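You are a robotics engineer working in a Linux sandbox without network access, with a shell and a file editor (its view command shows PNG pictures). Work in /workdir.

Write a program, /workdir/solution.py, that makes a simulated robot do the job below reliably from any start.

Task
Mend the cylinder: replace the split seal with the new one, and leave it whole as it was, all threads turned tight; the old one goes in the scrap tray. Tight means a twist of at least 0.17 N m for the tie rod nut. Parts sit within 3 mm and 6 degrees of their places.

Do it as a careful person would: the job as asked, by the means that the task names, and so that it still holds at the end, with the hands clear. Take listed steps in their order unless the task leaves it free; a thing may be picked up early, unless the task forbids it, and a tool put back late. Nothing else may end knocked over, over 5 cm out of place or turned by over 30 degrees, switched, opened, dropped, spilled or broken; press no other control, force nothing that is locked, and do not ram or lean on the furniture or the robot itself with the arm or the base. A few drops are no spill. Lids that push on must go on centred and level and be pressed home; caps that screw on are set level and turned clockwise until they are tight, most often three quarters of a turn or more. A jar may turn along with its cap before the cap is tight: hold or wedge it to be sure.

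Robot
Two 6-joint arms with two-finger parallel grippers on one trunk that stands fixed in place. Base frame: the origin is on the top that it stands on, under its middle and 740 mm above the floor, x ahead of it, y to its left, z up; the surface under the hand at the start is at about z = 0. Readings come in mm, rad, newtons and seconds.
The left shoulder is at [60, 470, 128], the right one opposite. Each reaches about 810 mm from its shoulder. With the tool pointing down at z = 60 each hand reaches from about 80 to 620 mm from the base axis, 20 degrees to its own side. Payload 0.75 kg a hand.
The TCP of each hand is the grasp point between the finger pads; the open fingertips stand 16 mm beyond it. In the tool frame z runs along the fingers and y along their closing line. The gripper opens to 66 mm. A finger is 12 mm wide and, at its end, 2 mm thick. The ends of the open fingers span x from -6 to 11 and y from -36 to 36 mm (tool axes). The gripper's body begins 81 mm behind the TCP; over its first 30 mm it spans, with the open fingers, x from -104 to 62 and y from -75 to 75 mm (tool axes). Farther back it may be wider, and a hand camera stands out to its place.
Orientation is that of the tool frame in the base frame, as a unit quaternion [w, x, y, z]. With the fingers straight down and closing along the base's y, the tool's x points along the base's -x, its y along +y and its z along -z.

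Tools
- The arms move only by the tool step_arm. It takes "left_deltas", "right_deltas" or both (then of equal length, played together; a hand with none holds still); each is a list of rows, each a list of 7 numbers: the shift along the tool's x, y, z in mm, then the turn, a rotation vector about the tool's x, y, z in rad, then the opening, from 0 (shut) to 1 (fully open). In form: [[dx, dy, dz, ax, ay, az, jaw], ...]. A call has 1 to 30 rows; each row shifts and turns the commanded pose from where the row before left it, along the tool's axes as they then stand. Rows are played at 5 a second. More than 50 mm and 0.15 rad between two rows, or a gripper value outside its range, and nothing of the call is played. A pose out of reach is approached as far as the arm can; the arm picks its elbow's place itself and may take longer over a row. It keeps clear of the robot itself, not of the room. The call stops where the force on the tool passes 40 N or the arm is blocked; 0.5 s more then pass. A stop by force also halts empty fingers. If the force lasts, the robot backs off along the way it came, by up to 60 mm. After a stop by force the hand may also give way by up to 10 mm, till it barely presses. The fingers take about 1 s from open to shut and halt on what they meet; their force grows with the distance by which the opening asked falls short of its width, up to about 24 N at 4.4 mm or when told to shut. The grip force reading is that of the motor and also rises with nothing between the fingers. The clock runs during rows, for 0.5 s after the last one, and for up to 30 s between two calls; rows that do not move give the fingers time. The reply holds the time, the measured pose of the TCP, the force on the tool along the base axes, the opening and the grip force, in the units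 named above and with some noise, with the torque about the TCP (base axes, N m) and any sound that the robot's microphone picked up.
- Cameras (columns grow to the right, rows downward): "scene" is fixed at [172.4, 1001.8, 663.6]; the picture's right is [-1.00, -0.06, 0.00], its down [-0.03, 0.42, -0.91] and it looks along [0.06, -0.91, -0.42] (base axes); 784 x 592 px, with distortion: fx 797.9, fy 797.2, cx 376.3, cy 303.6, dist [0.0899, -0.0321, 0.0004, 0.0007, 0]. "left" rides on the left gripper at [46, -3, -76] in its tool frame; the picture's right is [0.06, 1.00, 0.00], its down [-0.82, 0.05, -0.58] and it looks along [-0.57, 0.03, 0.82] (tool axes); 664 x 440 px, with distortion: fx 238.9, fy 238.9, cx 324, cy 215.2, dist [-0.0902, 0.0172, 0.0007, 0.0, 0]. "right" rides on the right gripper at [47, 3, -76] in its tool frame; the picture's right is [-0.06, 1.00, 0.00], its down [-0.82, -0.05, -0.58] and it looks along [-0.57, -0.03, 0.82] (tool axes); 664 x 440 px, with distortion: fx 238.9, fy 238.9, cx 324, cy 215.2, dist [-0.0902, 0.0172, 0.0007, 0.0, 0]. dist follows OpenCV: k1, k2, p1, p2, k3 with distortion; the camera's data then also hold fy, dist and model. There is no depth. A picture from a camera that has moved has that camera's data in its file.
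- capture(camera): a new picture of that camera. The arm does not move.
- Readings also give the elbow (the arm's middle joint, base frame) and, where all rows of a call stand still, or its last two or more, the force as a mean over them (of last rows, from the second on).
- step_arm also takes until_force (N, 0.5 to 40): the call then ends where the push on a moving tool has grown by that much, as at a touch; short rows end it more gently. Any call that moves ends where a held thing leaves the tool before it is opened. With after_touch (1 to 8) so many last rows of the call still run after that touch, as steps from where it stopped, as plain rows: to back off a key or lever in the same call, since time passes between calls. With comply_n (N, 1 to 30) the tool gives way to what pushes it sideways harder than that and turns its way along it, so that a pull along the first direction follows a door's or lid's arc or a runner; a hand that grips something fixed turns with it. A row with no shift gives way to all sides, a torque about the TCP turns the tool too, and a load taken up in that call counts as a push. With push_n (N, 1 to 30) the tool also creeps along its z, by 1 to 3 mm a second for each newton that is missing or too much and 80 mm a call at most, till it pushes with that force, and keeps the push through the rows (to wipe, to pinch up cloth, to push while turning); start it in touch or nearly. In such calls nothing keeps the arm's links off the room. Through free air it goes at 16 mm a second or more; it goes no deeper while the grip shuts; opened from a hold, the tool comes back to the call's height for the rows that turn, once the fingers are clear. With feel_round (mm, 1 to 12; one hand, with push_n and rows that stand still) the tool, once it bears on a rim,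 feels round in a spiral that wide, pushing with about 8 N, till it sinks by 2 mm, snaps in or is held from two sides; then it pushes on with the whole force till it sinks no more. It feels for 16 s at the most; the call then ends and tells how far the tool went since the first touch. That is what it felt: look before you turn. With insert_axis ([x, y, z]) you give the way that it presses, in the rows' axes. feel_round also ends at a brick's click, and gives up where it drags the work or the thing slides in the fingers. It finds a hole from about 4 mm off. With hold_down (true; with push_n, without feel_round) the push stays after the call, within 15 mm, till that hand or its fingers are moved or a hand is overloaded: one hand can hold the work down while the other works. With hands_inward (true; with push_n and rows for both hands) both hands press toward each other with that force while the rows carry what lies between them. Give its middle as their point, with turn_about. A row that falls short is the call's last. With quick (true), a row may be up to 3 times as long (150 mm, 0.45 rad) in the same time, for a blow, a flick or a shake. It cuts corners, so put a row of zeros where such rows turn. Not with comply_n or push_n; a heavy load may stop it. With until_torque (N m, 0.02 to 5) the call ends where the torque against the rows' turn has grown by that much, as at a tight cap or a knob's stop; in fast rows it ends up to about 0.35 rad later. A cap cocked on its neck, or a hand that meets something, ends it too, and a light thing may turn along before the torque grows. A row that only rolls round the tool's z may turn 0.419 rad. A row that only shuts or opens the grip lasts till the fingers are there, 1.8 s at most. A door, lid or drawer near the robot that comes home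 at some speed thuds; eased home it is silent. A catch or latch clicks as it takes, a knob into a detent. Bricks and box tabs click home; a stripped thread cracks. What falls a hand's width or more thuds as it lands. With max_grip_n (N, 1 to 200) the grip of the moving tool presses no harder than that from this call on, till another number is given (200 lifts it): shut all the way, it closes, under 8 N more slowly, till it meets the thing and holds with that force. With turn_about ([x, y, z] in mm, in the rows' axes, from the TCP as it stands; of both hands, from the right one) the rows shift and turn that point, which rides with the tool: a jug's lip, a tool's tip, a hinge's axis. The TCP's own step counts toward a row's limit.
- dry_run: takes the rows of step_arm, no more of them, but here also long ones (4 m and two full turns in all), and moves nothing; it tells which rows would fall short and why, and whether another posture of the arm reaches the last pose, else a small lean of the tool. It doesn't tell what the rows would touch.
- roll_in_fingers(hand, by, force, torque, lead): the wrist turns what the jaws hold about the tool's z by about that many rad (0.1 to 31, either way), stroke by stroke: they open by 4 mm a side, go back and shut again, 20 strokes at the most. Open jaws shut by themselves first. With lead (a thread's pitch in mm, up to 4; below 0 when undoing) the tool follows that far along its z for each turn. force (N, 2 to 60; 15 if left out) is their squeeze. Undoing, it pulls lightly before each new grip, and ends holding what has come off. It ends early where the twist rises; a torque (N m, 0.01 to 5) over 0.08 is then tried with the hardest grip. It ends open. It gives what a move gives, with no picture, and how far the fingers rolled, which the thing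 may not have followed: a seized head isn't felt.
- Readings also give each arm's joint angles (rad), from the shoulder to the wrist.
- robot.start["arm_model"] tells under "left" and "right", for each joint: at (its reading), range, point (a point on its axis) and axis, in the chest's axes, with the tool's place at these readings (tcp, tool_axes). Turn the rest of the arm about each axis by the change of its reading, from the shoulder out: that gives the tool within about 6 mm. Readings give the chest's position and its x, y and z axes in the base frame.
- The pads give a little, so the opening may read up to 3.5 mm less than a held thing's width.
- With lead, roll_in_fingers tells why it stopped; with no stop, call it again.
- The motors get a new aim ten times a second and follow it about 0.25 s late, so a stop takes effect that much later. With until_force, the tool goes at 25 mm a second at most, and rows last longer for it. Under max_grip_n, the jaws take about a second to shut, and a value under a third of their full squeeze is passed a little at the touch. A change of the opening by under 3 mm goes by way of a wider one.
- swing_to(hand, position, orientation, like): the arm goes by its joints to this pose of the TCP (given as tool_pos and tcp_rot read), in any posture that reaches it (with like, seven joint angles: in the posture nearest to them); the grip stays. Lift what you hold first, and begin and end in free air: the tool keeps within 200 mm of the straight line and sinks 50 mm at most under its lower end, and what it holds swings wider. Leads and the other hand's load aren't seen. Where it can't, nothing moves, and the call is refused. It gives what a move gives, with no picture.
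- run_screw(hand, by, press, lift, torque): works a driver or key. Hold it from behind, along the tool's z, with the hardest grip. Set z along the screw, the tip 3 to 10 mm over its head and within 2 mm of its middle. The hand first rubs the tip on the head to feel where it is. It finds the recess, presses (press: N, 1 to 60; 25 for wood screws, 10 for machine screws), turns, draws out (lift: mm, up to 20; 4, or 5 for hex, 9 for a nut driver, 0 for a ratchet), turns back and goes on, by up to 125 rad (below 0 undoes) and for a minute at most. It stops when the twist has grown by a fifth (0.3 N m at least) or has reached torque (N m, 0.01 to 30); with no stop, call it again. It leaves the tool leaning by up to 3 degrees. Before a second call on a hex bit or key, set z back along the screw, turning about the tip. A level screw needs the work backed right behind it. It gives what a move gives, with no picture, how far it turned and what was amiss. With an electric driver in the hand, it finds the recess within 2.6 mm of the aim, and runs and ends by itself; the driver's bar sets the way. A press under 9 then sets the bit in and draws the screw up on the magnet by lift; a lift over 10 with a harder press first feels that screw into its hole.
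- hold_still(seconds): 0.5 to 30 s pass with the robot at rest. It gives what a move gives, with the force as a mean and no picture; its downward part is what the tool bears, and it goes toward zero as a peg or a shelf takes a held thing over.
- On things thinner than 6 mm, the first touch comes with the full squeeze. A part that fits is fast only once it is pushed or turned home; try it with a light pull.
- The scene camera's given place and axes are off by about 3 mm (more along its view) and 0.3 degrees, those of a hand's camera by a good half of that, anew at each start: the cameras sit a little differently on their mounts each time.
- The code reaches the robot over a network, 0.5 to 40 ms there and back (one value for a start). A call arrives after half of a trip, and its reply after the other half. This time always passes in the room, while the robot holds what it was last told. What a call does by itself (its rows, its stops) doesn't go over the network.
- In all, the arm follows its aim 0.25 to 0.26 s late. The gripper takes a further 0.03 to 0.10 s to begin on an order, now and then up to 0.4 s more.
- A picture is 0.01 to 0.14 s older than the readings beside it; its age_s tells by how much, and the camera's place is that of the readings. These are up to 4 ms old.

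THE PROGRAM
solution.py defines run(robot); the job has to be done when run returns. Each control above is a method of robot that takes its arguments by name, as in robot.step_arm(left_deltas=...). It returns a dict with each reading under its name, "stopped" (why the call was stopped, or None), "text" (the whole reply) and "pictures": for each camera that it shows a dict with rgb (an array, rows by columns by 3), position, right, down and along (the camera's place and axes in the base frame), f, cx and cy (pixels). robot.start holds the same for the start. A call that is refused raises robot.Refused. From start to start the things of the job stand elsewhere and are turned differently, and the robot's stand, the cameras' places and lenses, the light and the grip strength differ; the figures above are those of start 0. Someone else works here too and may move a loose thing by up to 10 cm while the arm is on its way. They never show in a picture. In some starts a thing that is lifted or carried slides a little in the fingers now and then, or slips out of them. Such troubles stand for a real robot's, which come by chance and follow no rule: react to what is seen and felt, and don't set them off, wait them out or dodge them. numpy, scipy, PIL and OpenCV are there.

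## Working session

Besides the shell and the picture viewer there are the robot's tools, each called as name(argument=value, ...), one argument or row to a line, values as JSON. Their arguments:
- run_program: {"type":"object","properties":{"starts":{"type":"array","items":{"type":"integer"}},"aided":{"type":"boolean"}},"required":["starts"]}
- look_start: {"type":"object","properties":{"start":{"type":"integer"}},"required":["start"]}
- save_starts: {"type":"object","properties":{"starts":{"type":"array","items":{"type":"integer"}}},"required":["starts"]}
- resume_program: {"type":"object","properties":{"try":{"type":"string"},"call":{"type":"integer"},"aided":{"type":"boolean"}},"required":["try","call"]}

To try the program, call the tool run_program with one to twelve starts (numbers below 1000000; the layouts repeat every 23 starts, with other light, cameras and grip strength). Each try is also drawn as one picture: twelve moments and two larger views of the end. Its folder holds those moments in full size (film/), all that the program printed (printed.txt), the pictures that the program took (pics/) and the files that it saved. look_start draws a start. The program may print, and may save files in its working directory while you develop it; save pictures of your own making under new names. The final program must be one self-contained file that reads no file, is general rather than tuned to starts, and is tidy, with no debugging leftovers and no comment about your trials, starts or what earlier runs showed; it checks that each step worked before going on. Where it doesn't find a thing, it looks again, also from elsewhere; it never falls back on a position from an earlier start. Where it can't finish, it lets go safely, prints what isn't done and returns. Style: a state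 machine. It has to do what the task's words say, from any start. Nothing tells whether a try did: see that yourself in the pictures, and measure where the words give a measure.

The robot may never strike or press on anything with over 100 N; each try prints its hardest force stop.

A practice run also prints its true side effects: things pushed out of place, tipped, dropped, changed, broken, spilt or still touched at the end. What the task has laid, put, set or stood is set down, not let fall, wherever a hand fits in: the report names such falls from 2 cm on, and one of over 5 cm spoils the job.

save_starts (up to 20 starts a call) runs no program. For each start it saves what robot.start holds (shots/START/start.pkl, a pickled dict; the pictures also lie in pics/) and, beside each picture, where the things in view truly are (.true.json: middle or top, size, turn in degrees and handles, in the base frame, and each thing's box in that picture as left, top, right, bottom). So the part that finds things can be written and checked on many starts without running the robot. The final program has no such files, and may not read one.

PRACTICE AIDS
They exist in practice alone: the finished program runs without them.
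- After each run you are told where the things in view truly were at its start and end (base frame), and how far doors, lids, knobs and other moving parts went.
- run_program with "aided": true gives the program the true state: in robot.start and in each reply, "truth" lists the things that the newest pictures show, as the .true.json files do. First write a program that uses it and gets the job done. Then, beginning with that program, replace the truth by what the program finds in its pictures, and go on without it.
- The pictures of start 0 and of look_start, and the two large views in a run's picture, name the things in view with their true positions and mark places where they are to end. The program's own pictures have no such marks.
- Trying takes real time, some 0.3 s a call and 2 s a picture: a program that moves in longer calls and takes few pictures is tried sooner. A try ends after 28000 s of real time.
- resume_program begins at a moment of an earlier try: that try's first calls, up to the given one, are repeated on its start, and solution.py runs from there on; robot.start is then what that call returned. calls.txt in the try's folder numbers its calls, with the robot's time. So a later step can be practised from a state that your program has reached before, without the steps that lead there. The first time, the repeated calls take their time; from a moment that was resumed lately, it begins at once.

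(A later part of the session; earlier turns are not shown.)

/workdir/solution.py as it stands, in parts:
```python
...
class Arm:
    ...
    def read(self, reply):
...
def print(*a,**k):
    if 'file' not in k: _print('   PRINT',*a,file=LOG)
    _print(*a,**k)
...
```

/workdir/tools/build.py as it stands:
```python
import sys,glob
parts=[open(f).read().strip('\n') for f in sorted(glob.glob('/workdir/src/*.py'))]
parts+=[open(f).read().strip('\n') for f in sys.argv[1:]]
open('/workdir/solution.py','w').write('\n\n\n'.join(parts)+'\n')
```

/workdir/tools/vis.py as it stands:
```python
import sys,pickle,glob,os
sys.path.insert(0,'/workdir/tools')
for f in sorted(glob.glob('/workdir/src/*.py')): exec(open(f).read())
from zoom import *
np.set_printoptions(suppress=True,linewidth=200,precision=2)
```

```bash
cd /workdir; python3 tools/build.py; wc -l solution.py; awk 'length>120' src/*.py | head; python3 -c "import ast,sys; ast.parse(open('solution.py').read()); print('ok')"; grep -n "truth\|open(" solution.py | head
```

```text
2275 solution.py
ok
```

```bash
cd /workdir; cp solution.py /tmp/solution_041.py; rm -rf /tmp/src_041; cp -r src /tmp/src_041
```

```text
(no output)
```

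run_program(
  starts=[35,36,37,38,39,40,41,42,43,44,45,253],
)

```text
start 35: the program ran to its end; ended at 1425 s after 931 calls; force stops 0; side effects: none; picture: runs/041_start35/film.png
truly, at the start (base frame, mm): piston rod middle [243.0, -100.0, 98.0], turned -90.0 degrees; new seal middle [128.0, 20.0, 7.0], turned 96.0 degrees; cylinder barrel middle [243.0, -100.0, 74.0], turned -90.0 degrees; cylinder head middle [237.0, -100.0, 129.0], turned -90.0 degrees; tie rod nut middle [215.0, -72.0, 143.0], turned -90.0 degrees; tie rod nut middle [271.0, -72.0, 143.0], turned -90.0 degrees; tie rod nut middle [215.0, -128.0, 143.0], turned -90.0 degrees; tie rod nut middle [271.0, -128.0, 143.0], turned -90.0 degrees; scrap tray top [243.0, -390.0, 4.0], turned -90.0 degrees; bellows cup middle [348.0, 445.0, 15.0], turned -90.0 degrees; bellows cup middle [348.0, 510.0, 15.0], turned -90.0 degrees; brass stem nut middle [278.0, 445.0, 7.0], turned -90.0 degrees; brass stem nut middle [278.0, 510.0, 7.0], turned -90.0 degrees; backing plate middle [206.0, 450.0, 16.0], turned -90.0 degrees; bellows cup middle [348.0, 380.0, 15.0], turned -90.0 degrees; brass stem nut middle [278.0, 380.0, 7.0], turned -90.0 degrees
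truly, at the end (base frame, mm): piston rod middle [243.0, -100.0, 98.0], turned -91.0 degrees; new seal middle [243.0, -100.0, 57.0], turned -174.0 degrees; cylinder barrel middle [243.0, -100.0, 74.0], turned -90.0 degrees; cylinder head middle [237.0, -100.0, 129.0], turned -90.0 degrees; tie rod nut middle [215.0, -72.0, 143.0], turned 135.0 degrees; tie rod nut middle [271.0, -72.0, 143.0], turned 163.0 degrees; tie rod nut middle [215.0, -128.0, 143.0], turned -130.0 degrees; tie rod nut middle [271.0, -128.0, 143.0], turned 174.0 degrees; split seal middle [246.0, -389.0, 11.0], turned 59.0 degrees; scrap tray top [243.0, -390.0, 4.0], turned -90.0 degrees; backing plate middle [206.0, 450.0, 16.0], turned -90.0 degrees; brass stem nut middle [278.0, 380.0, 7.0], turned -90.0 degrees; scrap tray middle [243.0, -390.0, 11.0], turned -90.0 degrees; brass stem nut middle [278.0, 445.0, 7.0], turned -90.0 degrees; bellows cup middle [348.0, 380.0, 15.0], turned -90.0 degrees; plate rest middle [206.0, 450.0, 6.0], turned -90.0 degrees
The cylinder has its new seal and is whole and tight; the split seal is in the scrap tray.

start 36: the program ran to its end; ended at 1481 s after 981 calls; force stops 0; side effects: none; picture: runs/041_start36/film.png
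truly, at the start (base frame, mm): piston rod middle [243.0, -100.0, 98.0], turned -90.0 degrees; new seal middle [52.0, -208.0, 7.0], turned -55.0 degrees; cylinder barrel middle [243.0, -100.0, 74.0], turned -90.0 degrees; cylinder head middle [237.0, -100.0, 129.0], turned -90.0 degrees; tie rod nut middle [215.0, -72.0, 143.0], turned -90.0 degrees; tie rod nut middle [271.0, -72.0, 143.0], turned -90.0 degrees; tie rod nut middle [215.0, -128.0, 143.0], turned -90.0 degrees; tie rod nut middle [271.0, -128.0, 143.0], turned -90.0 degrees; scrap tray top [243.0, -390.0, 4.0], turned -90.0 degrees; bellows cup middle [348.0, 445.0, 15.0], turned -90.0 degrees; bellows cup middle [348.0, 510.0, 15.0], turned -90.0 degrees; bellows cup middle [348.0, 380.0, 15.0], turned -90.0 degrees; brass stem nut middle [278.0, 445.0, 7.0], turned -90.0 degrees; brass stem nut middle [278.0, 510.0, 7.0], turned -90.0 degrees; scrap tray middle [243.0, -390.0, 11.0], turned -90.0 degrees; brass stem nut middle [278.0, 380.0, 7.0], turned -90.0 degrees
truly, at the end (base frame, mm): piston rod middle [243.0, -100.0, 98.0], turned -90.0 degrees; new seal middle [243.0, -100.0, 57.0], turned 83.0 degrees; cylinder barrel middle [243.0, -100.0, 74.0], turned -90.0 degrees; cylinder head middle [237.0, -100.0, 129.0], turned -90.0 degrees; tie rod nut middle [215.0, -72.0, 143.0], turned 126.0 degrees; tie rod nut middle [271.0, -72.0, 143.0], turned -158.0 degrees; tie rod nut middle [215.0, -128.0, 143.0], turned 132.0 degrees; tie rod nut middle [271.0, -128.0, 143.0], turned -164.0 degrees; split seal middle [247.0, -394.0, 11.0], turned -107.0 degrees; scrap tray top [243.0, -390.0, 4.0], turned -90.0 degrees; backing plate middle [206.0, 450.0, 16.0], turned -90.0 degrees; brass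 stem nut middle [278.0, 380.0, 7.0], turned -90.0 degrees; scrap tray middle [243.0, -390.0, 11.0], turned -90.0 degrees; brass stem nut middle [278.0, 445.0, 7.0], turned -90.0 degrees; bellows cup middle [348.0, 380.0, 15.0], turned -90.0 degrees; plate rest middle [206.0, 450.0, 6.0], turned -90.0 degrees
The cylinder has its new seal and is whole and tight; the split seal is in the scrap tray.

start 37: the program ran to its end; ended at 1488 s after 1009 calls; force stops 0; side effects: none; picture: runs/041_start37/film.png
truly, at the start (base frame, mm): piston rod middle [243.0, -100.0, 98.0], turned -90.0 degrees; new seal middle [79.0, -89.0, 7.0], turned -12.0 degrees; cylinder barrel middle [243.0, -100.0, 74.0], turned -90.0 degrees; cylinder head middle [237.0, -100.0, 129.0], turned -90.0 degrees; tie rod nut middle [215.0, -72.0, 143.0], turned -90.0 degrees; tie rod nut middle [271.0, -72.0, 143.0], turned -90.0 degrees; tie rod nut middle [215.0, -128.0, 143.0], turned -90.0 degrees; tie rod nut middle [271.0, -128.0, 143.0], turned -90.0 degrees; scrap tray top [194.0, -338.0, 4.0], turned 135.0 degrees; bellows cup middle [348.0, 445.0, 15.0], turned -90.0 degrees; bellows cup middle [348.0, 510.0, 15.0], turned -90.0 degrees; brass stem nut middle [278.0, 445.0, 7.0], turned -90.0 degrees; brass stem nut middle [278.0, 510.0, 7.0], turned -90.0 degrees; backing plate middle [206.0, 450.0, 16.0], turned -90.0 degrees; bellows cup middle [348.0, 380.0, 15.0], turned -90.0 degrees; brass stem nut middle [278.0, 380.0, 7.0], turned -90.0 degrees
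truly, at the end (base frame, mm): piston rod middle [243.0, -100.0, 98.0], turned -90.0 degrees; cylinder barrel middle [243.0, -100.0, 74.0], turned -89.0 degrees; cylinder head middle [237.0, -100.0, 129.0], turned -90.0 degrees; tie rod nut middle [215.0, -72.0, 143.0], turned -93.0 degrees; tie rod nut middle [271.0, -72.0, 143.0], turned -175.0 degrees; tie rod nut middle [215.0, -128.0, 143.0], turned 148.0 degrees; tie rod nut middle [271.0, -128.0, 143.0], turned 155.0 degrees; split seal middle [193.0, -329.0, 11.0], turned 90.0 degrees; scrap tray top [194.0, -338.0, 4.0], turned 135.0 degrees; backing plate middle [206.0, 450.0, 16.0], turned -90.0 degrees; brass stem nut middle [278.0, 380.0, 7.0], turned -90.0 degrees; brass stem nut middle [278.0, 445.0, 7.0], turned -90.0 degrees; bellows cup middle [348.0, 380.0, 15.0], turned -90.0 degrees; plate rest middle [206.0, 450.0, 6.0], turned -90.0 degrees; bellows cup middle [348.0, 445.0, 15.0], turned -90.0 degrees; scrap tray middle [194.0, -338.0, 11.0], turned 135.0 degrees
Setback: the barrel has left the fingers.
Setback: stopped in row 6 (right hand): the held thing left the tool; the commanded pose is now the measured one.
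The cylinder has its new seal and is whole and tight; the split seal is in the scrap tray.

start 38: the program ran to its end; ended at 1418 s after 946 calls; force stops 0; side effects: none; picture: runs/041_start38/film.png
truly, at the start (base frame, mm): piston rod middle [243.0, -100.0, 98.0], turned -90.0 degrees; new seal middle [128.0, -10.0, 7.0], turned -36.0 degrees; cylinder barrel middle [243.0, -100.0, 74.0], turned -90.0 degrees; cylinder head middle [237.0, -100.0, 129.0], turned -90.0 degrees; tie rod nut middle [215.0, -72.0, 143.0], turned -90.0 degrees; tie rod nut middle [271.0, -72.0, 143.0], turned -90.0 degrees; tie rod nut middle [215.0, -128.0, 143.0], turned -90.0 degrees; tie rod nut middle [271.0, -128.0, 143.0], turned -90.0 degrees; scrap tray top [243.0, -390.0, 4.0], turned -90.0 degrees; bellows cup middle [348.0, 445.0, 15.0], turned -90.0 degrees; bellows cup middle [348.0, 510.0, 15.0], turned -90.0 degrees; brass stem nut middle [278.0, 445.0, 7.0], turned -90.0 degrees; brass stem nut middle [278.0, 510.0, 7.0], turned -90.0 degrees; backing plate middle [206.0, 450.0, 16.0], turned -90.0 degrees; bellows cup middle [348.0, 380.0, 15.0], turned -90.0 degrees; scrap tray middle [243.0, -390.0, 11.0], turned -90.0 degrees
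truly, at the end (base frame, mm): piston rod middle [243.0, -100.0, 98.0], turned -90.0 degrees; new seal middle [243.0, -100.0, 57.0], turned 27.0 degrees; cylinder barrel middle [243.0, -100.0, 74.0], turned -90.0 degrees; cylinder head middle [237.0, -100.0, 129.0], turned -90.0 degrees; tie rod nut middle [215.0, -72.0, 143.0], turned 116.0 degrees; tie rod nut middle [271.0, -72.0, 143.0], turned 115.0 degrees; tie rod nut middle [215.0, -128.0, 143.0], turned 107.0 degrees; tie rod nut middle [271.0, -128.0, 143.0], turned 174.0 degrees; split seal middle [245.0, -390.0, 11.0], turned 73.0 degrees; scrap tray top [243.0, -390.0, 4.0], turned -90.0 degrees; backing plate middle [206.0, 450.0, 16.0], turned -90.0 degrees; scrap tray middle [243.0, -390.0, 11.0], turned -90.0 degrees; brass stem nut middle [278.0, 445.0, 7.0], turned -90.0 degrees; brass stem nut middle [278.0, 380.0, 7.0], turned -90.0 degrees; plate rest middle [206.0, 450.0, 6.0], turned -90.0 degrees; bellows cup middle [348.0, 445.0, 15.0], turned -90.0 degrees
The cylinder has its new seal and is whole and tight; the split seal is in the scrap tray.

start 39: the program ran to its end; ended at 1533 s after 1019 calls; force stops 0; side effects: none; picture: runs/041_start39/film.png
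truly, at the start (base frame, mm): piston rod middle [243.0, -100.0, 98.0], turned -90.0 degrees; new seal middle [94.0, -160.0, 7.0], turned 26.0 degrees; cylinder barrel middle [243.0, -100.0, 74.0], turned -90.0 degrees; cylinder head middle [237.0, -100.0, 129.0], turned -90.0 degrees; tie rod nut middle [215.0, -72.0, 143.0], turned -90.0 degrees; tie rod nut middle [271.0, -72.0, 143.0], turned -90.0 degrees; tie rod nut middle [215.0, -128.0, 143.0], turned -90.0 degrees; tie rod nut middle [271.0, -128.0, 143.0], turned -90.0 degrees; scrap tray top [243.0, -390.0, 4.0], turned -90.0 degrees; bellows cup middle [348.0, 445.0, 15.0], turned -90.0 degrees; bellows cup middle [348.0, 510.0, 15.0], turned -90.0 degrees; scrap tray middle [243.0, -390.0, 11.0], turned -90.0 degrees; bellows cup middle [348.0, 380.0, 15.0], turned -90.0 degrees; brass stem nut middle [278.0, 445.0, 7.0], turned -90.0 degrees; brass stem nut middle [278.0, 510.0, 7.0], turned -90.0 degrees; brass stem nut middle [278.0, 380.0, 7.0], turned -90.0 degrees
truly, at the end (base frame, mm): piston rod middle [243.0, -100.0, 98.0], turned -91.0 degrees; new seal middle [243.0, -100.0, 57.0], turned -140.0 degrees; cylinder barrel middle [243.0, -100.0, 74.0], turned -90.0 degrees; cylinder head middle [237.0, -100.0, 129.0], turned -90.0 degrees; tie rod nut middle [215.0, -72.0, 143.0], turned -147.0 degrees; tie rod nut middle [271.0, -72.0, 143.0], turned 174.0 degrees; tie rod nut middle [215.0, -128.0, 143.0], turned -166.0 degrees; tie rod nut middle [271.0, -128.0, 143.0], turned 152.0 degrees; split seal middle [242.0, -396.0, 11.0], turned 60.0 degrees; scrap tray top [243.0, -390.0, 4.0], turned -90.0 degrees; backing plate middle [206.0, 450.0, 16.0], turned -90.0 degrees; brass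 stem nut middle [278.0, 380.0, 7.0], turned -90.0 degrees; brass stem nut middle [278.0, 445.0, 7.0], turned -90.0 degrees; scrap tray middle [243.0, -390.0, 11.0], turned -90.0 degrees; plate rest middle [206.0, 450.0, 6.0], turned -90.0 degrees; bellows cup middle [348.0, 380.0, 15.0], turned -90.0 degrees
Setback: the fingers are 18 mm apart, not on the fourth nut.
The cylinder has its new seal and is whole and tight; the split seal is in the scrap tray.

start 40: the program ran to its end; ended at 1646 s after 1038 calls; force stops 0; side effects: none; picture: runs/041_start40/film.png
truly, at the start (base frame, mm): piston rod middle [243.0, 0.0, 98.0], turned -90.0 degrees; new seal middle [102.0, -40.0, 7.0], turned -76.0 degrees; cylinder barrel middle [243.0, 0.0, 74.0], turned -90.0 degrees; cylinder head middle [237.0, 0.0, 129.0], turned -90.0 degrees; tie rod nut middle [215.0, 28.0, 143.0], turned -90.0 degrees; tie rod nut middle [271.0, 28.0, 143.0], turned -90.0 degrees; tie rod nut middle [215.0, -28.0, 143.0], turned -90.0 degrees; tie rod nut middle [271.0, -28.0, 143.0], turned -90.0 degrees; scrap tray top [256.0, -234.0, 4.0], turned 72.0 degrees; scrap tray middle [256.0, -234.0, 11.0], turned 72.0 degrees; leaflet middle [479.0, -22.0, 133.0], turned -91.0 degrees
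truly, at the end (base frame, mm): piston rod middle [243.0, 0.0, 98.0], turned -90.0 degrees; cylinder barrel middle [243.0, 0.0, 74.0], turned -90.0 degrees; cylinder head middle [237.0, 0.0, 129.0], turned -90.0 degrees; tie rod nut middle [215.0, 28.0, 143.0], turned 152.0 degrees; tie rod nut middle [271.0, 28.0, 143.0], turned 180.0 degrees; tie rod nut middle [215.0, -28.0, 143.0], turned 128.0 degrees; tie rod nut middle [271.0, -28.0, 143.0], turned 164.0 degrees; split seal middle [262.0, -238.0, 11.0], turned 3.0 degrees; scrap tray top [256.0, -234.0, 4.0], turned 72.0 degrees; brass stem nut middle [278.0, 480.0, 7.0], turned -90.0 degrees; bellows cup middle [348.0, 480.0, 15.0], turned -90.0 degrees; backing plate middle [206.0, 550.0, 16.0], turned -90.0 degrees; brass stem nut middle [278.0, 545.0, 7.0], turned -90.0 degrees; plate rest middle [206.0, 550.0, 6.0], turned -90.0 degrees; bellows cup middle [348.0, 545.0, 15.0], turned -90.0 degrees; scrap tray middle [256.0, -234.0, 11.0], turned 72.0 degrees
Setback: the second nut is not seen where it was.
The cylinder has its new seal and is whole and tight; the split seal is in the scrap tray.

start 41: the program ran to its end; ended at 1466 s after 1015 calls; force stops 0; side effects: none; picture: runs/041_start41/film.png
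truly, at the start (base frame, mm): piston rod middle [243.0, -100.0, 98.0], turned -90.0 degrees; new seal middle [368.0, -113.0, 7.0], turned -159.0 degrees; cylinder barrel middle [243.0, -100.0, 74.0], turned -90.0 degrees; cylinder head middle [237.0, -100.0, 129.0], turned -90.0 degrees; tie rod nut middle [215.0, -72.0, 143.0], turned -90.0 degrees; tie rod nut middle [271.0, -72.0, 143.0], turned -90.0 degrees; tie rod nut middle [215.0, -128.0, 143.0], turned -90.0 degrees; tie rod nut middle [271.0, -128.0, 143.0], turned -90.0 degrees; scrap tray top [225.0, -337.0, 4.0], turned 107.0 degrees; bellows cup middle [348.0, 445.0, 15.0], turned -90.0 degrees; bellows cup middle [348.0, 510.0, 15.0], turned -90.0 degrees; brass stem nut middle [278.0, 445.0, 7.0], turned -90.0 degrees; brass stem nut middle [278.0, 510.0, 7.0], turned -90.0 degrees; backing plate middle [206.0, 450.0, 16.0], turned -90.0 degrees; bellows cup middle [348.0, 380.0, 15.0], turned -90.0 degrees; scrap tray middle [225.0, -337.0, 11.0], turned 107.0 degrees
truly, at the end (base frame, mm): piston rod middle [243.0, -100.0, 98.0], turned -90.0 degrees; new seal middle [243.0, -101.0, 57.0], turned -112.0 degrees; cylinder barrel middle [243.0, -100.0, 74.0], turned -90.0 degrees; cylinder head middle [237.0, -100.0, 129.0], turned -90.0 degrees; tie rod nut middle [215.0, -72.0, 143.0], turned 121.0 degrees; tie rod nut middle [271.0, -72.0, 143.0], turned 150.0 degrees; tie rod nut middle [215.0, -128.0, 143.0], turned -179.0 degrees; tie rod nut middle [271.0, -128.0, 143.0], turned 169.0 degrees; split seal middle [227.0, -339.0, 11.0], turned -91.0 degrees; scrap tray top [225.0, -337.0, 4.0], turned 107.0 degrees; backing plate middle [206.0, 450.0, 16.0], turned -90.0 degrees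; brass stem nut middle [278.0, 380.0, 7.0], turned -90.0 degrees; brass stem nut middle [278.0, 445.0, 7.0], turned -90.0 degrees; plate rest middle [206.0, 450.0, 6.0], turned -90.0 degrees; scrap tray middle [225.0, -337.0, 11.0], turned 107.0 degrees; bellows cup middle [348.0, 380.0, 15.0], turned -90.0 degrees
The cylinder has its new seal and is whole and tight; the split seal is in the scrap tray.

start 42: the program ran to its end; ended at 1411 s after 944 calls; force stops 0; side effects: none; picture: runs/041_start42/film.png
truly, at the start (base frame, mm): piston rod middle [243.0, -100.0, 98.0], turned -90.0 degrees; new seal middle [285.0, -207.0, 7.0], turned -66.0 degrees; cylinder barrel middle [243.0, -100.0, 74.0], turned -90.0 degrees; cylinder head middle [237.0, -100.0, 129.0], turned -90.0 degrees; tie rod nut middle [215.0, -72.0, 143.0], turned -90.0 degrees; tie rod nut middle [271.0, -72.0, 143.0], turned -90.0 degrees; tie rod nut middle [215.0, -128.0, 143.0], turned -90.0 degrees; tie rod nut middle [271.0, -128.0, 143.0], turned -90.0 degrees; scrap tray top [239.0, -328.0, 4.0], turned -158.0 degrees; scrap tray middle [239.0, -328.0, 11.0], turned -158.0 degrees; bellows cup middle [348.0, 445.0, 15.0], turned -90.0 degrees; bellows cup middle [348.0, 510.0, 15.0], turned -90.0 degrees; brass stem nut middle [278.0, 445.0, 7.0], turned -90.0 degrees; brass stem nut middle [278.0, 510.0, 7.0], turned -90.0 degrees; backing plate middle [206.0, 450.0, 16.0], turned -90.0 degrees; bellows cup middle [348.0, 380.0, 15.0], turned -90.0 degrees
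truly, at the end (base frame, mm): piston rod middle [243.0, -100.0, 98.0], turned -90.0 degrees; new seal middle [243.0, -100.0, 57.0], turned 139.0 degrees; cylinder barrel middle [243.0, -100.0, 74.0], turned -90.0 degrees; cylinder head middle [237.0, -100.0, 129.0], turned -90.0 degrees; tie rod nut middle [215.0, -72.0, 143.0], turned -176.0 degrees; tie rod nut middle [271.0, -72.0, 143.0], turned 113.0 degrees; tie rod nut middle [215.0, -128.0, 143.0], turned 172.0 degrees; tie rod nut middle [271.0, -128.0, 143.0], turned -162.0 degrees; split seal middle [243.0, -331.0, 11.0], turned -90.0 degrees; scrap tray top [239.0, -328.0, 4.0], turned -158.0 degrees; backing plate middle [206.0, 450.0, 16.0], turned -90.0 degrees; brass stem nut middle [278.0, 380.0, 7.0], turned -90.0 degrees; brass stem nut middle [278.0, 445.0, 7.0], turned -90.0 degrees; bellows cup middle [348.0, 380.0, 15.0], turned -90.0 degrees; plate rest middle [206.0, 450.0, 6.0], turned -90.0 degrees; bellows cup middle [348.0, 445.0, 15.0], turned -90.0 degrees
The cylinder has its new seal and is whole and tight; the split seal is in the scrap tray.

start 43: the program ran to its end; ended at 1451 s after 956 calls; force stops 0; side effects: none; picture: runs/041_start43/film.png
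truly, at the start (base frame, mm): piston rod middle [243.0, -100.0, 98.0], turned -90.0 degrees; new seal middle [85.0, -84.0, 7.0], turned -135.0 degrees; cylinder barrel middle [243.0, -100.0, 74.0], turned -90.0 degrees; cylinder head middle [237.0, -100.0, 129.0], turned -90.0 degrees; tie rod nut middle [215.0, -72.0, 143.0], turned -90.0 degrees; tie rod nut middle [271.0, -72.0, 143.0], turned -90.0 degrees; tie rod nut middle [215.0, -128.0, 143.0], turned -90.0 degrees; tie rod nut middle [271.0, -128.0, 143.0], turned -90.0 degrees; scrap tray top [221.0, -274.0, 4.0], turned 105.0 degrees; bellows cup middle [348.0, 445.0, 15.0], turned -90.0 degrees; bellows cup middle [348.0, 510.0, 15.0], turned -90.0 degrees; brass stem nut middle [278.0, 445.0, 7.0], turned -90.0 degrees; brass stem nut middle [278.0, 510.0, 7.0], turned -90.0 degrees; backing plate middle [206.0, 450.0, 16.0], turned -90.0 degrees; bellows cup middle [348.0, 380.0, 15.0], turned -90.0 degrees; brass stem nut middle [278.0, 380.0, 7.0], turned -90.0 degrees
truly, at the end (base frame, mm): piston rod middle [243.0, -100.0, 98.0], turned -90.0 degrees; cylinder barrel middle [243.0, -100.0, 74.0], turned -90.0 degrees; cylinder head middle [237.0, -100.0, 129.0], turned -90.0 degrees; tie rod nut middle [215.0, -72.0, 143.0], turned 125.0 degrees; tie rod nut middle [271.0, -72.0, 143.0], turned 153.0 degrees; tie rod nut middle [215.0, -128.0, 143.0], turned 133.0 degrees; tie rod nut middle [271.0, -128.0, 143.0], turned 170.0 degrees; split seal middle [219.0, -272.0, 11.0], turned 105.0 degrees; scrap tray top [221.0, -274.0, 4.0], turned 105.0 degrees; backing plate middle [206.0, 450.0, 16.0], turned -90.0 degrees; brass stem nut middle [278.0, 380.0, 7.0], turned -90.0 degrees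; brass stem nut middle [278.0, 445.0, 7.0], turned -90.0 degrees; plate rest middle [206.0, 450.0, 6.0], turned -90.0 degrees; bellows cup middle [348.0, 380.0, 15.0], turned -90.0 degrees; bellows cup middle [348.0, 445.0, 15.0], turned -90.0 degrees; brass stem nut middle [278.0, 510.0, 7.0], turned -90.0 degrees
Setback: the fingers are 12 mm apart, not on the second nut.
The cylinder has its new seal and is whole and tight; the split seal is in the scrap tray.

start 44: the program ran to its end; ended at 1375 s after 932 calls; force stops 0; side effects: none; picture: runs/041_start44/film.png
truly, at the start (base frame, mm): piston rod middle [243.0, -100.0, 98.0], turned -90.0 degrees; new seal middle [167.0, 15.0, 7.0], turned -124.0 degrees; cylinder barrel middle [243.0, -100.0, 74.0], turned -90.0 degrees; cylinder head middle [237.0, -100.0, 129.0], turned -90.0 degrees; tie rod nut middle [215.0, -72.0, 143.0], turned -90.0 degrees; tie rod nut middle [271.0, -72.0, 143.0], turned -90.0 degrees; tie rod nut middle [215.0, -128.0, 143.0], turned -90.0 degrees; tie rod nut middle [271.0, -128.0, 143.0], turned -90.0 degrees; scrap tray top [294.0, -243.0, 4.0], turned -166.0 degrees; bellows cup middle [348.0, 445.0, 15.0], turned -90.0 degrees; bellows cup middle [348.0, 510.0, 15.0], turned -90.0 degrees; bellows cup middle [348.0, 380.0, 15.0], turned -90.0 degrees; brass stem nut middle [278.0, 445.0, 7.0], turned -90.0 degrees; brass stem nut middle [278.0, 510.0, 7.0], turned -90.0 degrees; brass stem nut middle [278.0, 380.0, 7.0], turned -90.0 degrees; backing plate middle [206.0, 450.0, 16.0], turned -90.0 degrees
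truly, at the end (base frame, mm): piston rod middle [243.0, -100.0, 98.0], turned -90.0 degrees; new seal middle [243.0, -100.0, 57.0], turned -137.0 degrees; cylinder barrel middle [243.0, -100.0, 74.0], turned -89.0 degrees; cylinder head middle [237.0, -100.0, 129.0], turned -90.0 degrees; tie rod nut middle [215.0, -72.0, 143.0], turned -172.0 degrees; tie rod nut middle [271.0, -72.0, 143.0], turned 166.0 degrees; tie rod nut middle [215.0, -128.0, 143.0], turned -178.0 degrees; tie rod nut middle [271.0, -128.0, 143.0], turned 115.0 degrees; split seal middle [291.0, -245.0, 11.0], turned -73.0 degrees; scrap tray top [294.0, -243.0, 4.0], turned -167.0 degrees; backing plate middle [206.0, 450.0, 16.0], turned -90.0 degrees; brass stem nut middle [278.0, 380.0, 7.0], turned -90.0 degrees; brass stem nut middle [278.0, 445.0, 7.0], turned -90.0 degrees; plate rest middle [206.0, 450.0, 6.0], turned -90.0 degrees; bellows cup middle [348.0, 380.0, 15.0], turned -90.0 degrees; bellows cup middle [348.0, 445.0, 15.0], turned -90.0 degrees
The cylinder has its new seal and is whole and tight; the split seal is in the scrap tray.

start 45: the program ran to its end; ended at 1371 s after 922 calls; force stops 0; side effects: none; picture: runs/041_start45/film.png
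truly, at the start (base frame, mm): piston rod middle [243.0, -100.0, 98.0], turned -90.0 degrees; new seal middle [77.0, -77.0, 7.0], turned -86.0 degrees; cylinder barrel middle [243.0, -100.0, 74.0], turned -90.0 degrees; cylinder head middle [237.0, -100.0, 129.0], turned -90.0 degrees; tie rod nut middle [215.0, -72.0, 143.0], turned -90.0 degrees; tie rod nut middle [271.0, -72.0, 143.0], turned -90.0 degrees; tie rod nut middle [215.0, -128.0, 143.0], turned -90.0 degrees; tie rod nut middle [271.0, -128.0, 143.0], turned -90.0 degrees; scrap tray top [243.0, -390.0, 4.0], turned -90.0 degrees; bellows cup middle [348.0, 445.0, 15.0], turned -90.0 degrees; bellows cup middle [348.0, 510.0, 15.0], turned -90.0 degrees; brass stem nut middle [278.0, 445.0, 7.0], turned -90.0 degrees; brass stem nut middle [278.0, 510.0, 7.0], turned -90.0 degrees; backing plate middle [206.0, 450.0, 16.0], turned -90.0 degrees; bellows cup middle [348.0, 380.0, 15.0], turned -90.0 degrees; brass stem nut middle [278.0, 380.0, 7.0], turned -90.0 degrees
truly, at the end (base frame, mm): piston rod middle [243.0, -100.0, 98.0], turned -90.0 degrees; cylinder barrel middle [243.0, -100.0, 74.0], turned -90.0 degrees; cylinder head middle [237.0, -100.0, 129.0], turned -90.0 degrees; tie rod nut middle [215.0, -72.0, 143.0], turned 166.0 degrees; tie rod nut middle [271.0, -72.0, 143.0], turned 122.0 degrees; tie rod nut middle [215.0, -128.0, 143.0], turned 109.0 degrees; tie rod nut middle [271.0, -128.0, 143.0], turned 174.0 degrees; split seal middle [243.0, -392.0, 11.0], turned -104.0 degrees; scrap tray top [243.0, -390.0, 4.0], turned -90.0 degrees; backing plate middle [206.0, 450.0, 16.0], turned -90.0 degrees; brass stem nut middle [278.0, 380.0, 7.0], turned -90.0 degrees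; brass stem nut middle [278.0, 445.0, 7.0], turned -90.0 degrees; scrap tray middle [243.0, -390.0, 11.0], turned -90.0 degrees; plate rest middle [206.0, 450.0, 6.0], turned -90.0 degrees; bellows cup middle [348.0, 380.0, 15.0], turned -90.0 degrees; bellows cup middle [348.0, 445.0, 15.0], turned -90.0 degrees
The cylinder has its new seal and is whole and tight; the split seal is in the scrap tray.

start 253: the program ran to its end; ended at 1544 s after 1020 calls; force stops 0; side effects: none; picture: runs/041_start253/film.png
truly, at the start (base frame, mm): piston rod middle [243.0, 0.0, 98.0], turned -90.0 degrees; new seal middle [122.0, -71.0, 7.0], turned -128.0 degrees; cylinder barrel middle [243.0, 0.0, 74.0], turned -90.0 degrees; cylinder head middle [237.0, 0.0, 129.0], turned -90.0 degrees; tie rod nut middle [215.0, 28.0, 143.0], turned -90.0 degrees; tie rod nut middle [271.0, 28.0, 143.0], turned -90.0 degrees; tie rod nut middle [215.0, -28.0, 143.0], turned -90.0 degrees; tie rod nut middle [271.0, -28.0, 143.0], turned -90.0 degrees; scrap tray top [262.0, -176.0, 4.0], turned -56.0 degrees; scrap tray middle [262.0, -176.0, 11.0], turned -56.0 degrees; leaflet middle [571.0, -73.0, 133.0], turned -101.0 degrees; yellow-capped suction cup middle [68.0, -230.0, 22.0], turned -80.0 degrees
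truly, at the end (base frame, mm): piston rod middle [243.0, 0.0, 98.0], turned -91.0 degrees; cylinder barrel middle [243.0, 0.0, 74.0], turned -90.0 degrees; cylinder head middle [237.0, -1.0, 129.0], turned -90.0 degrees; tie rod nut middle [215.0, 28.0, 143.0], turned -170.0 degrees; tie rod nut middle [271.0, 28.0, 143.0], turned 169.0 degrees; tie rod nut middle [215.0, -28.0, 143.0], turned -176.0 degrees; tie rod nut middle [271.0, -28.0, 143.0], turned -155.0 degrees; split seal middle [260.0, -177.0, 11.0], turned -123.0 degrees; scrap tray top [262.0, -176.0, 4.0], turned -56.0 degrees; brass stem nut middle [278.0, 480.0, 7.0], turned -90.0 degrees; bellows cup middle [348.0, 480.0, 15.0], turned -90.0 degrees; backing plate middle [206.0, 550.0, 16.0], turned -90.0 degrees; brass stem nut middle [278.0, 545.0, 7.0], turned -90.0 degrees; plate rest middle [206.0, 550.0, 6.0], turned -90.0 degrees; bellows cup middle [348.0, 545.0, 15.0], turned -90.0 degrees; brass stem nut middle [278.0, 610.0, 7.0], turned -90.0 degrees
The cylinder has its new seal and is whole and tight; the split seal is in the scrap tray.
```

```bash
cd /workdir; ls runs/041_start37 runs/041_start37/film | head -40; ls runs/041_start37/pics | wc -l; for s in 35 36 37 38 39 40 41 42 43 44 45 253; do echo "== $s"; cat runs/041_start$s/printed.txt; done; sed -n 1,40p tools/pics.py
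```

```text
runs/041_start37:
calls.txt
film
film.png
pics
printed.txt
solution.py

runs/041_start37/film:
00_0s.png
01_49s.png
02_84s.png
03_147s.png
04_232s.png
05_362s.png
06_500s.png
07_698s.png
08_858s.png
09_1058s.png
10_1235s.png
11_1488s.png
324
== 35
The cylinder has its new seal and is whole and tight; the split seal is in the scrap tray.
== 36
The cylinder has its new seal and is whole and tight; the split seal is in the scrap tray.
== 37
Setback: the barrel has left the fingers.
Setback: stopped in row 6 (right hand): the held thing left the tool; the commanded pose is now the measured one.
The cylinder has its new seal and is whole and tight; the split seal is in the scrap tray.
== 38
The cylinder has its new seal and is whole and tight; the split seal is in the scrap tray.
== 39
Setback: the fingers are 18 mm apart, not on the fourth nut.
The cylinder has its new seal and is whole and tight; the split seal is in the scrap tray.
== 40
Setback: the second nut is not seen where it was.
The cylinder has its new seal and is whole and tight; the split seal is in the scrap tray.
== 41
The cylinder has its new seal and is whole and tight; the split seal is in the scrap tray.
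== 42
The cylinder has its new seal and is whole and tight; the split seal is in the scrap tray.
== 43
Setback: the fingers are 12 mm apart, not on the second nut.
The cylinder has its new seal and is whole and tight; the split seal is in the scrap tray.
== 44
The cylinder has its new seal and is whole and tight; the split seal is in the scrap tray.
== 45
The cylinder has its new seal and is whole and tight; the split seal is in the scrap tray.
== 253
The cylinder has its new seal and is whole and tight; the split seal is in the scrap tray.
"""Pictures of a clean run: list tool poses (args: run first last) or tile (args: run -s scale n...)."""
from vis import *
import json,glob
def pic(run,n):
    f=glob.glob(f'/workdir/runs/{run}/pics/{int(n):03d}_*.json')[-1]; p=json.load(open(f)); p['rgb']=cv2.imread(f[:-4]+'png')[...,::-1].copy(); return p,f.split('_')[-1][:-5]
MOUNT=pose([47,0,-76],nearest_rotation(np.array([[0,1,0],[-.82,0,-.58],[-.57,0,.82]]).T))
if __name__=='__main__':
    run=sys.argv[1]
    if sys.argv[2]=='-s':
        ims=[cv2.putText(zoom(pic(run,a)[0]['rgb'],(0,0,664,440),float(sys.argv[3]),.7,0),a,(5,15),0,.5,(0,255,255)) for a in sys.argv[4:]]
        tile(ims,2 if len(ims)<5 else 3,'/workdir/v/a.png')
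    else:
        for f in sorted(glob.glob(f'/workdir/runs/{run}/pics/*.json')):
            n=int(f.split('/')[-1].split('_')[0])
            if int(sys.argv[2])<=n<=int(sys.argv[3]):
                p,side=pic(run,n); T=View(p).reported@inv(MOUNT); print(n,side,T[:3,3].round(),'heading %.0f tilt %.2f'%(np.degrees(yaw_of(T)),np.pi-lean_of(T)))
```

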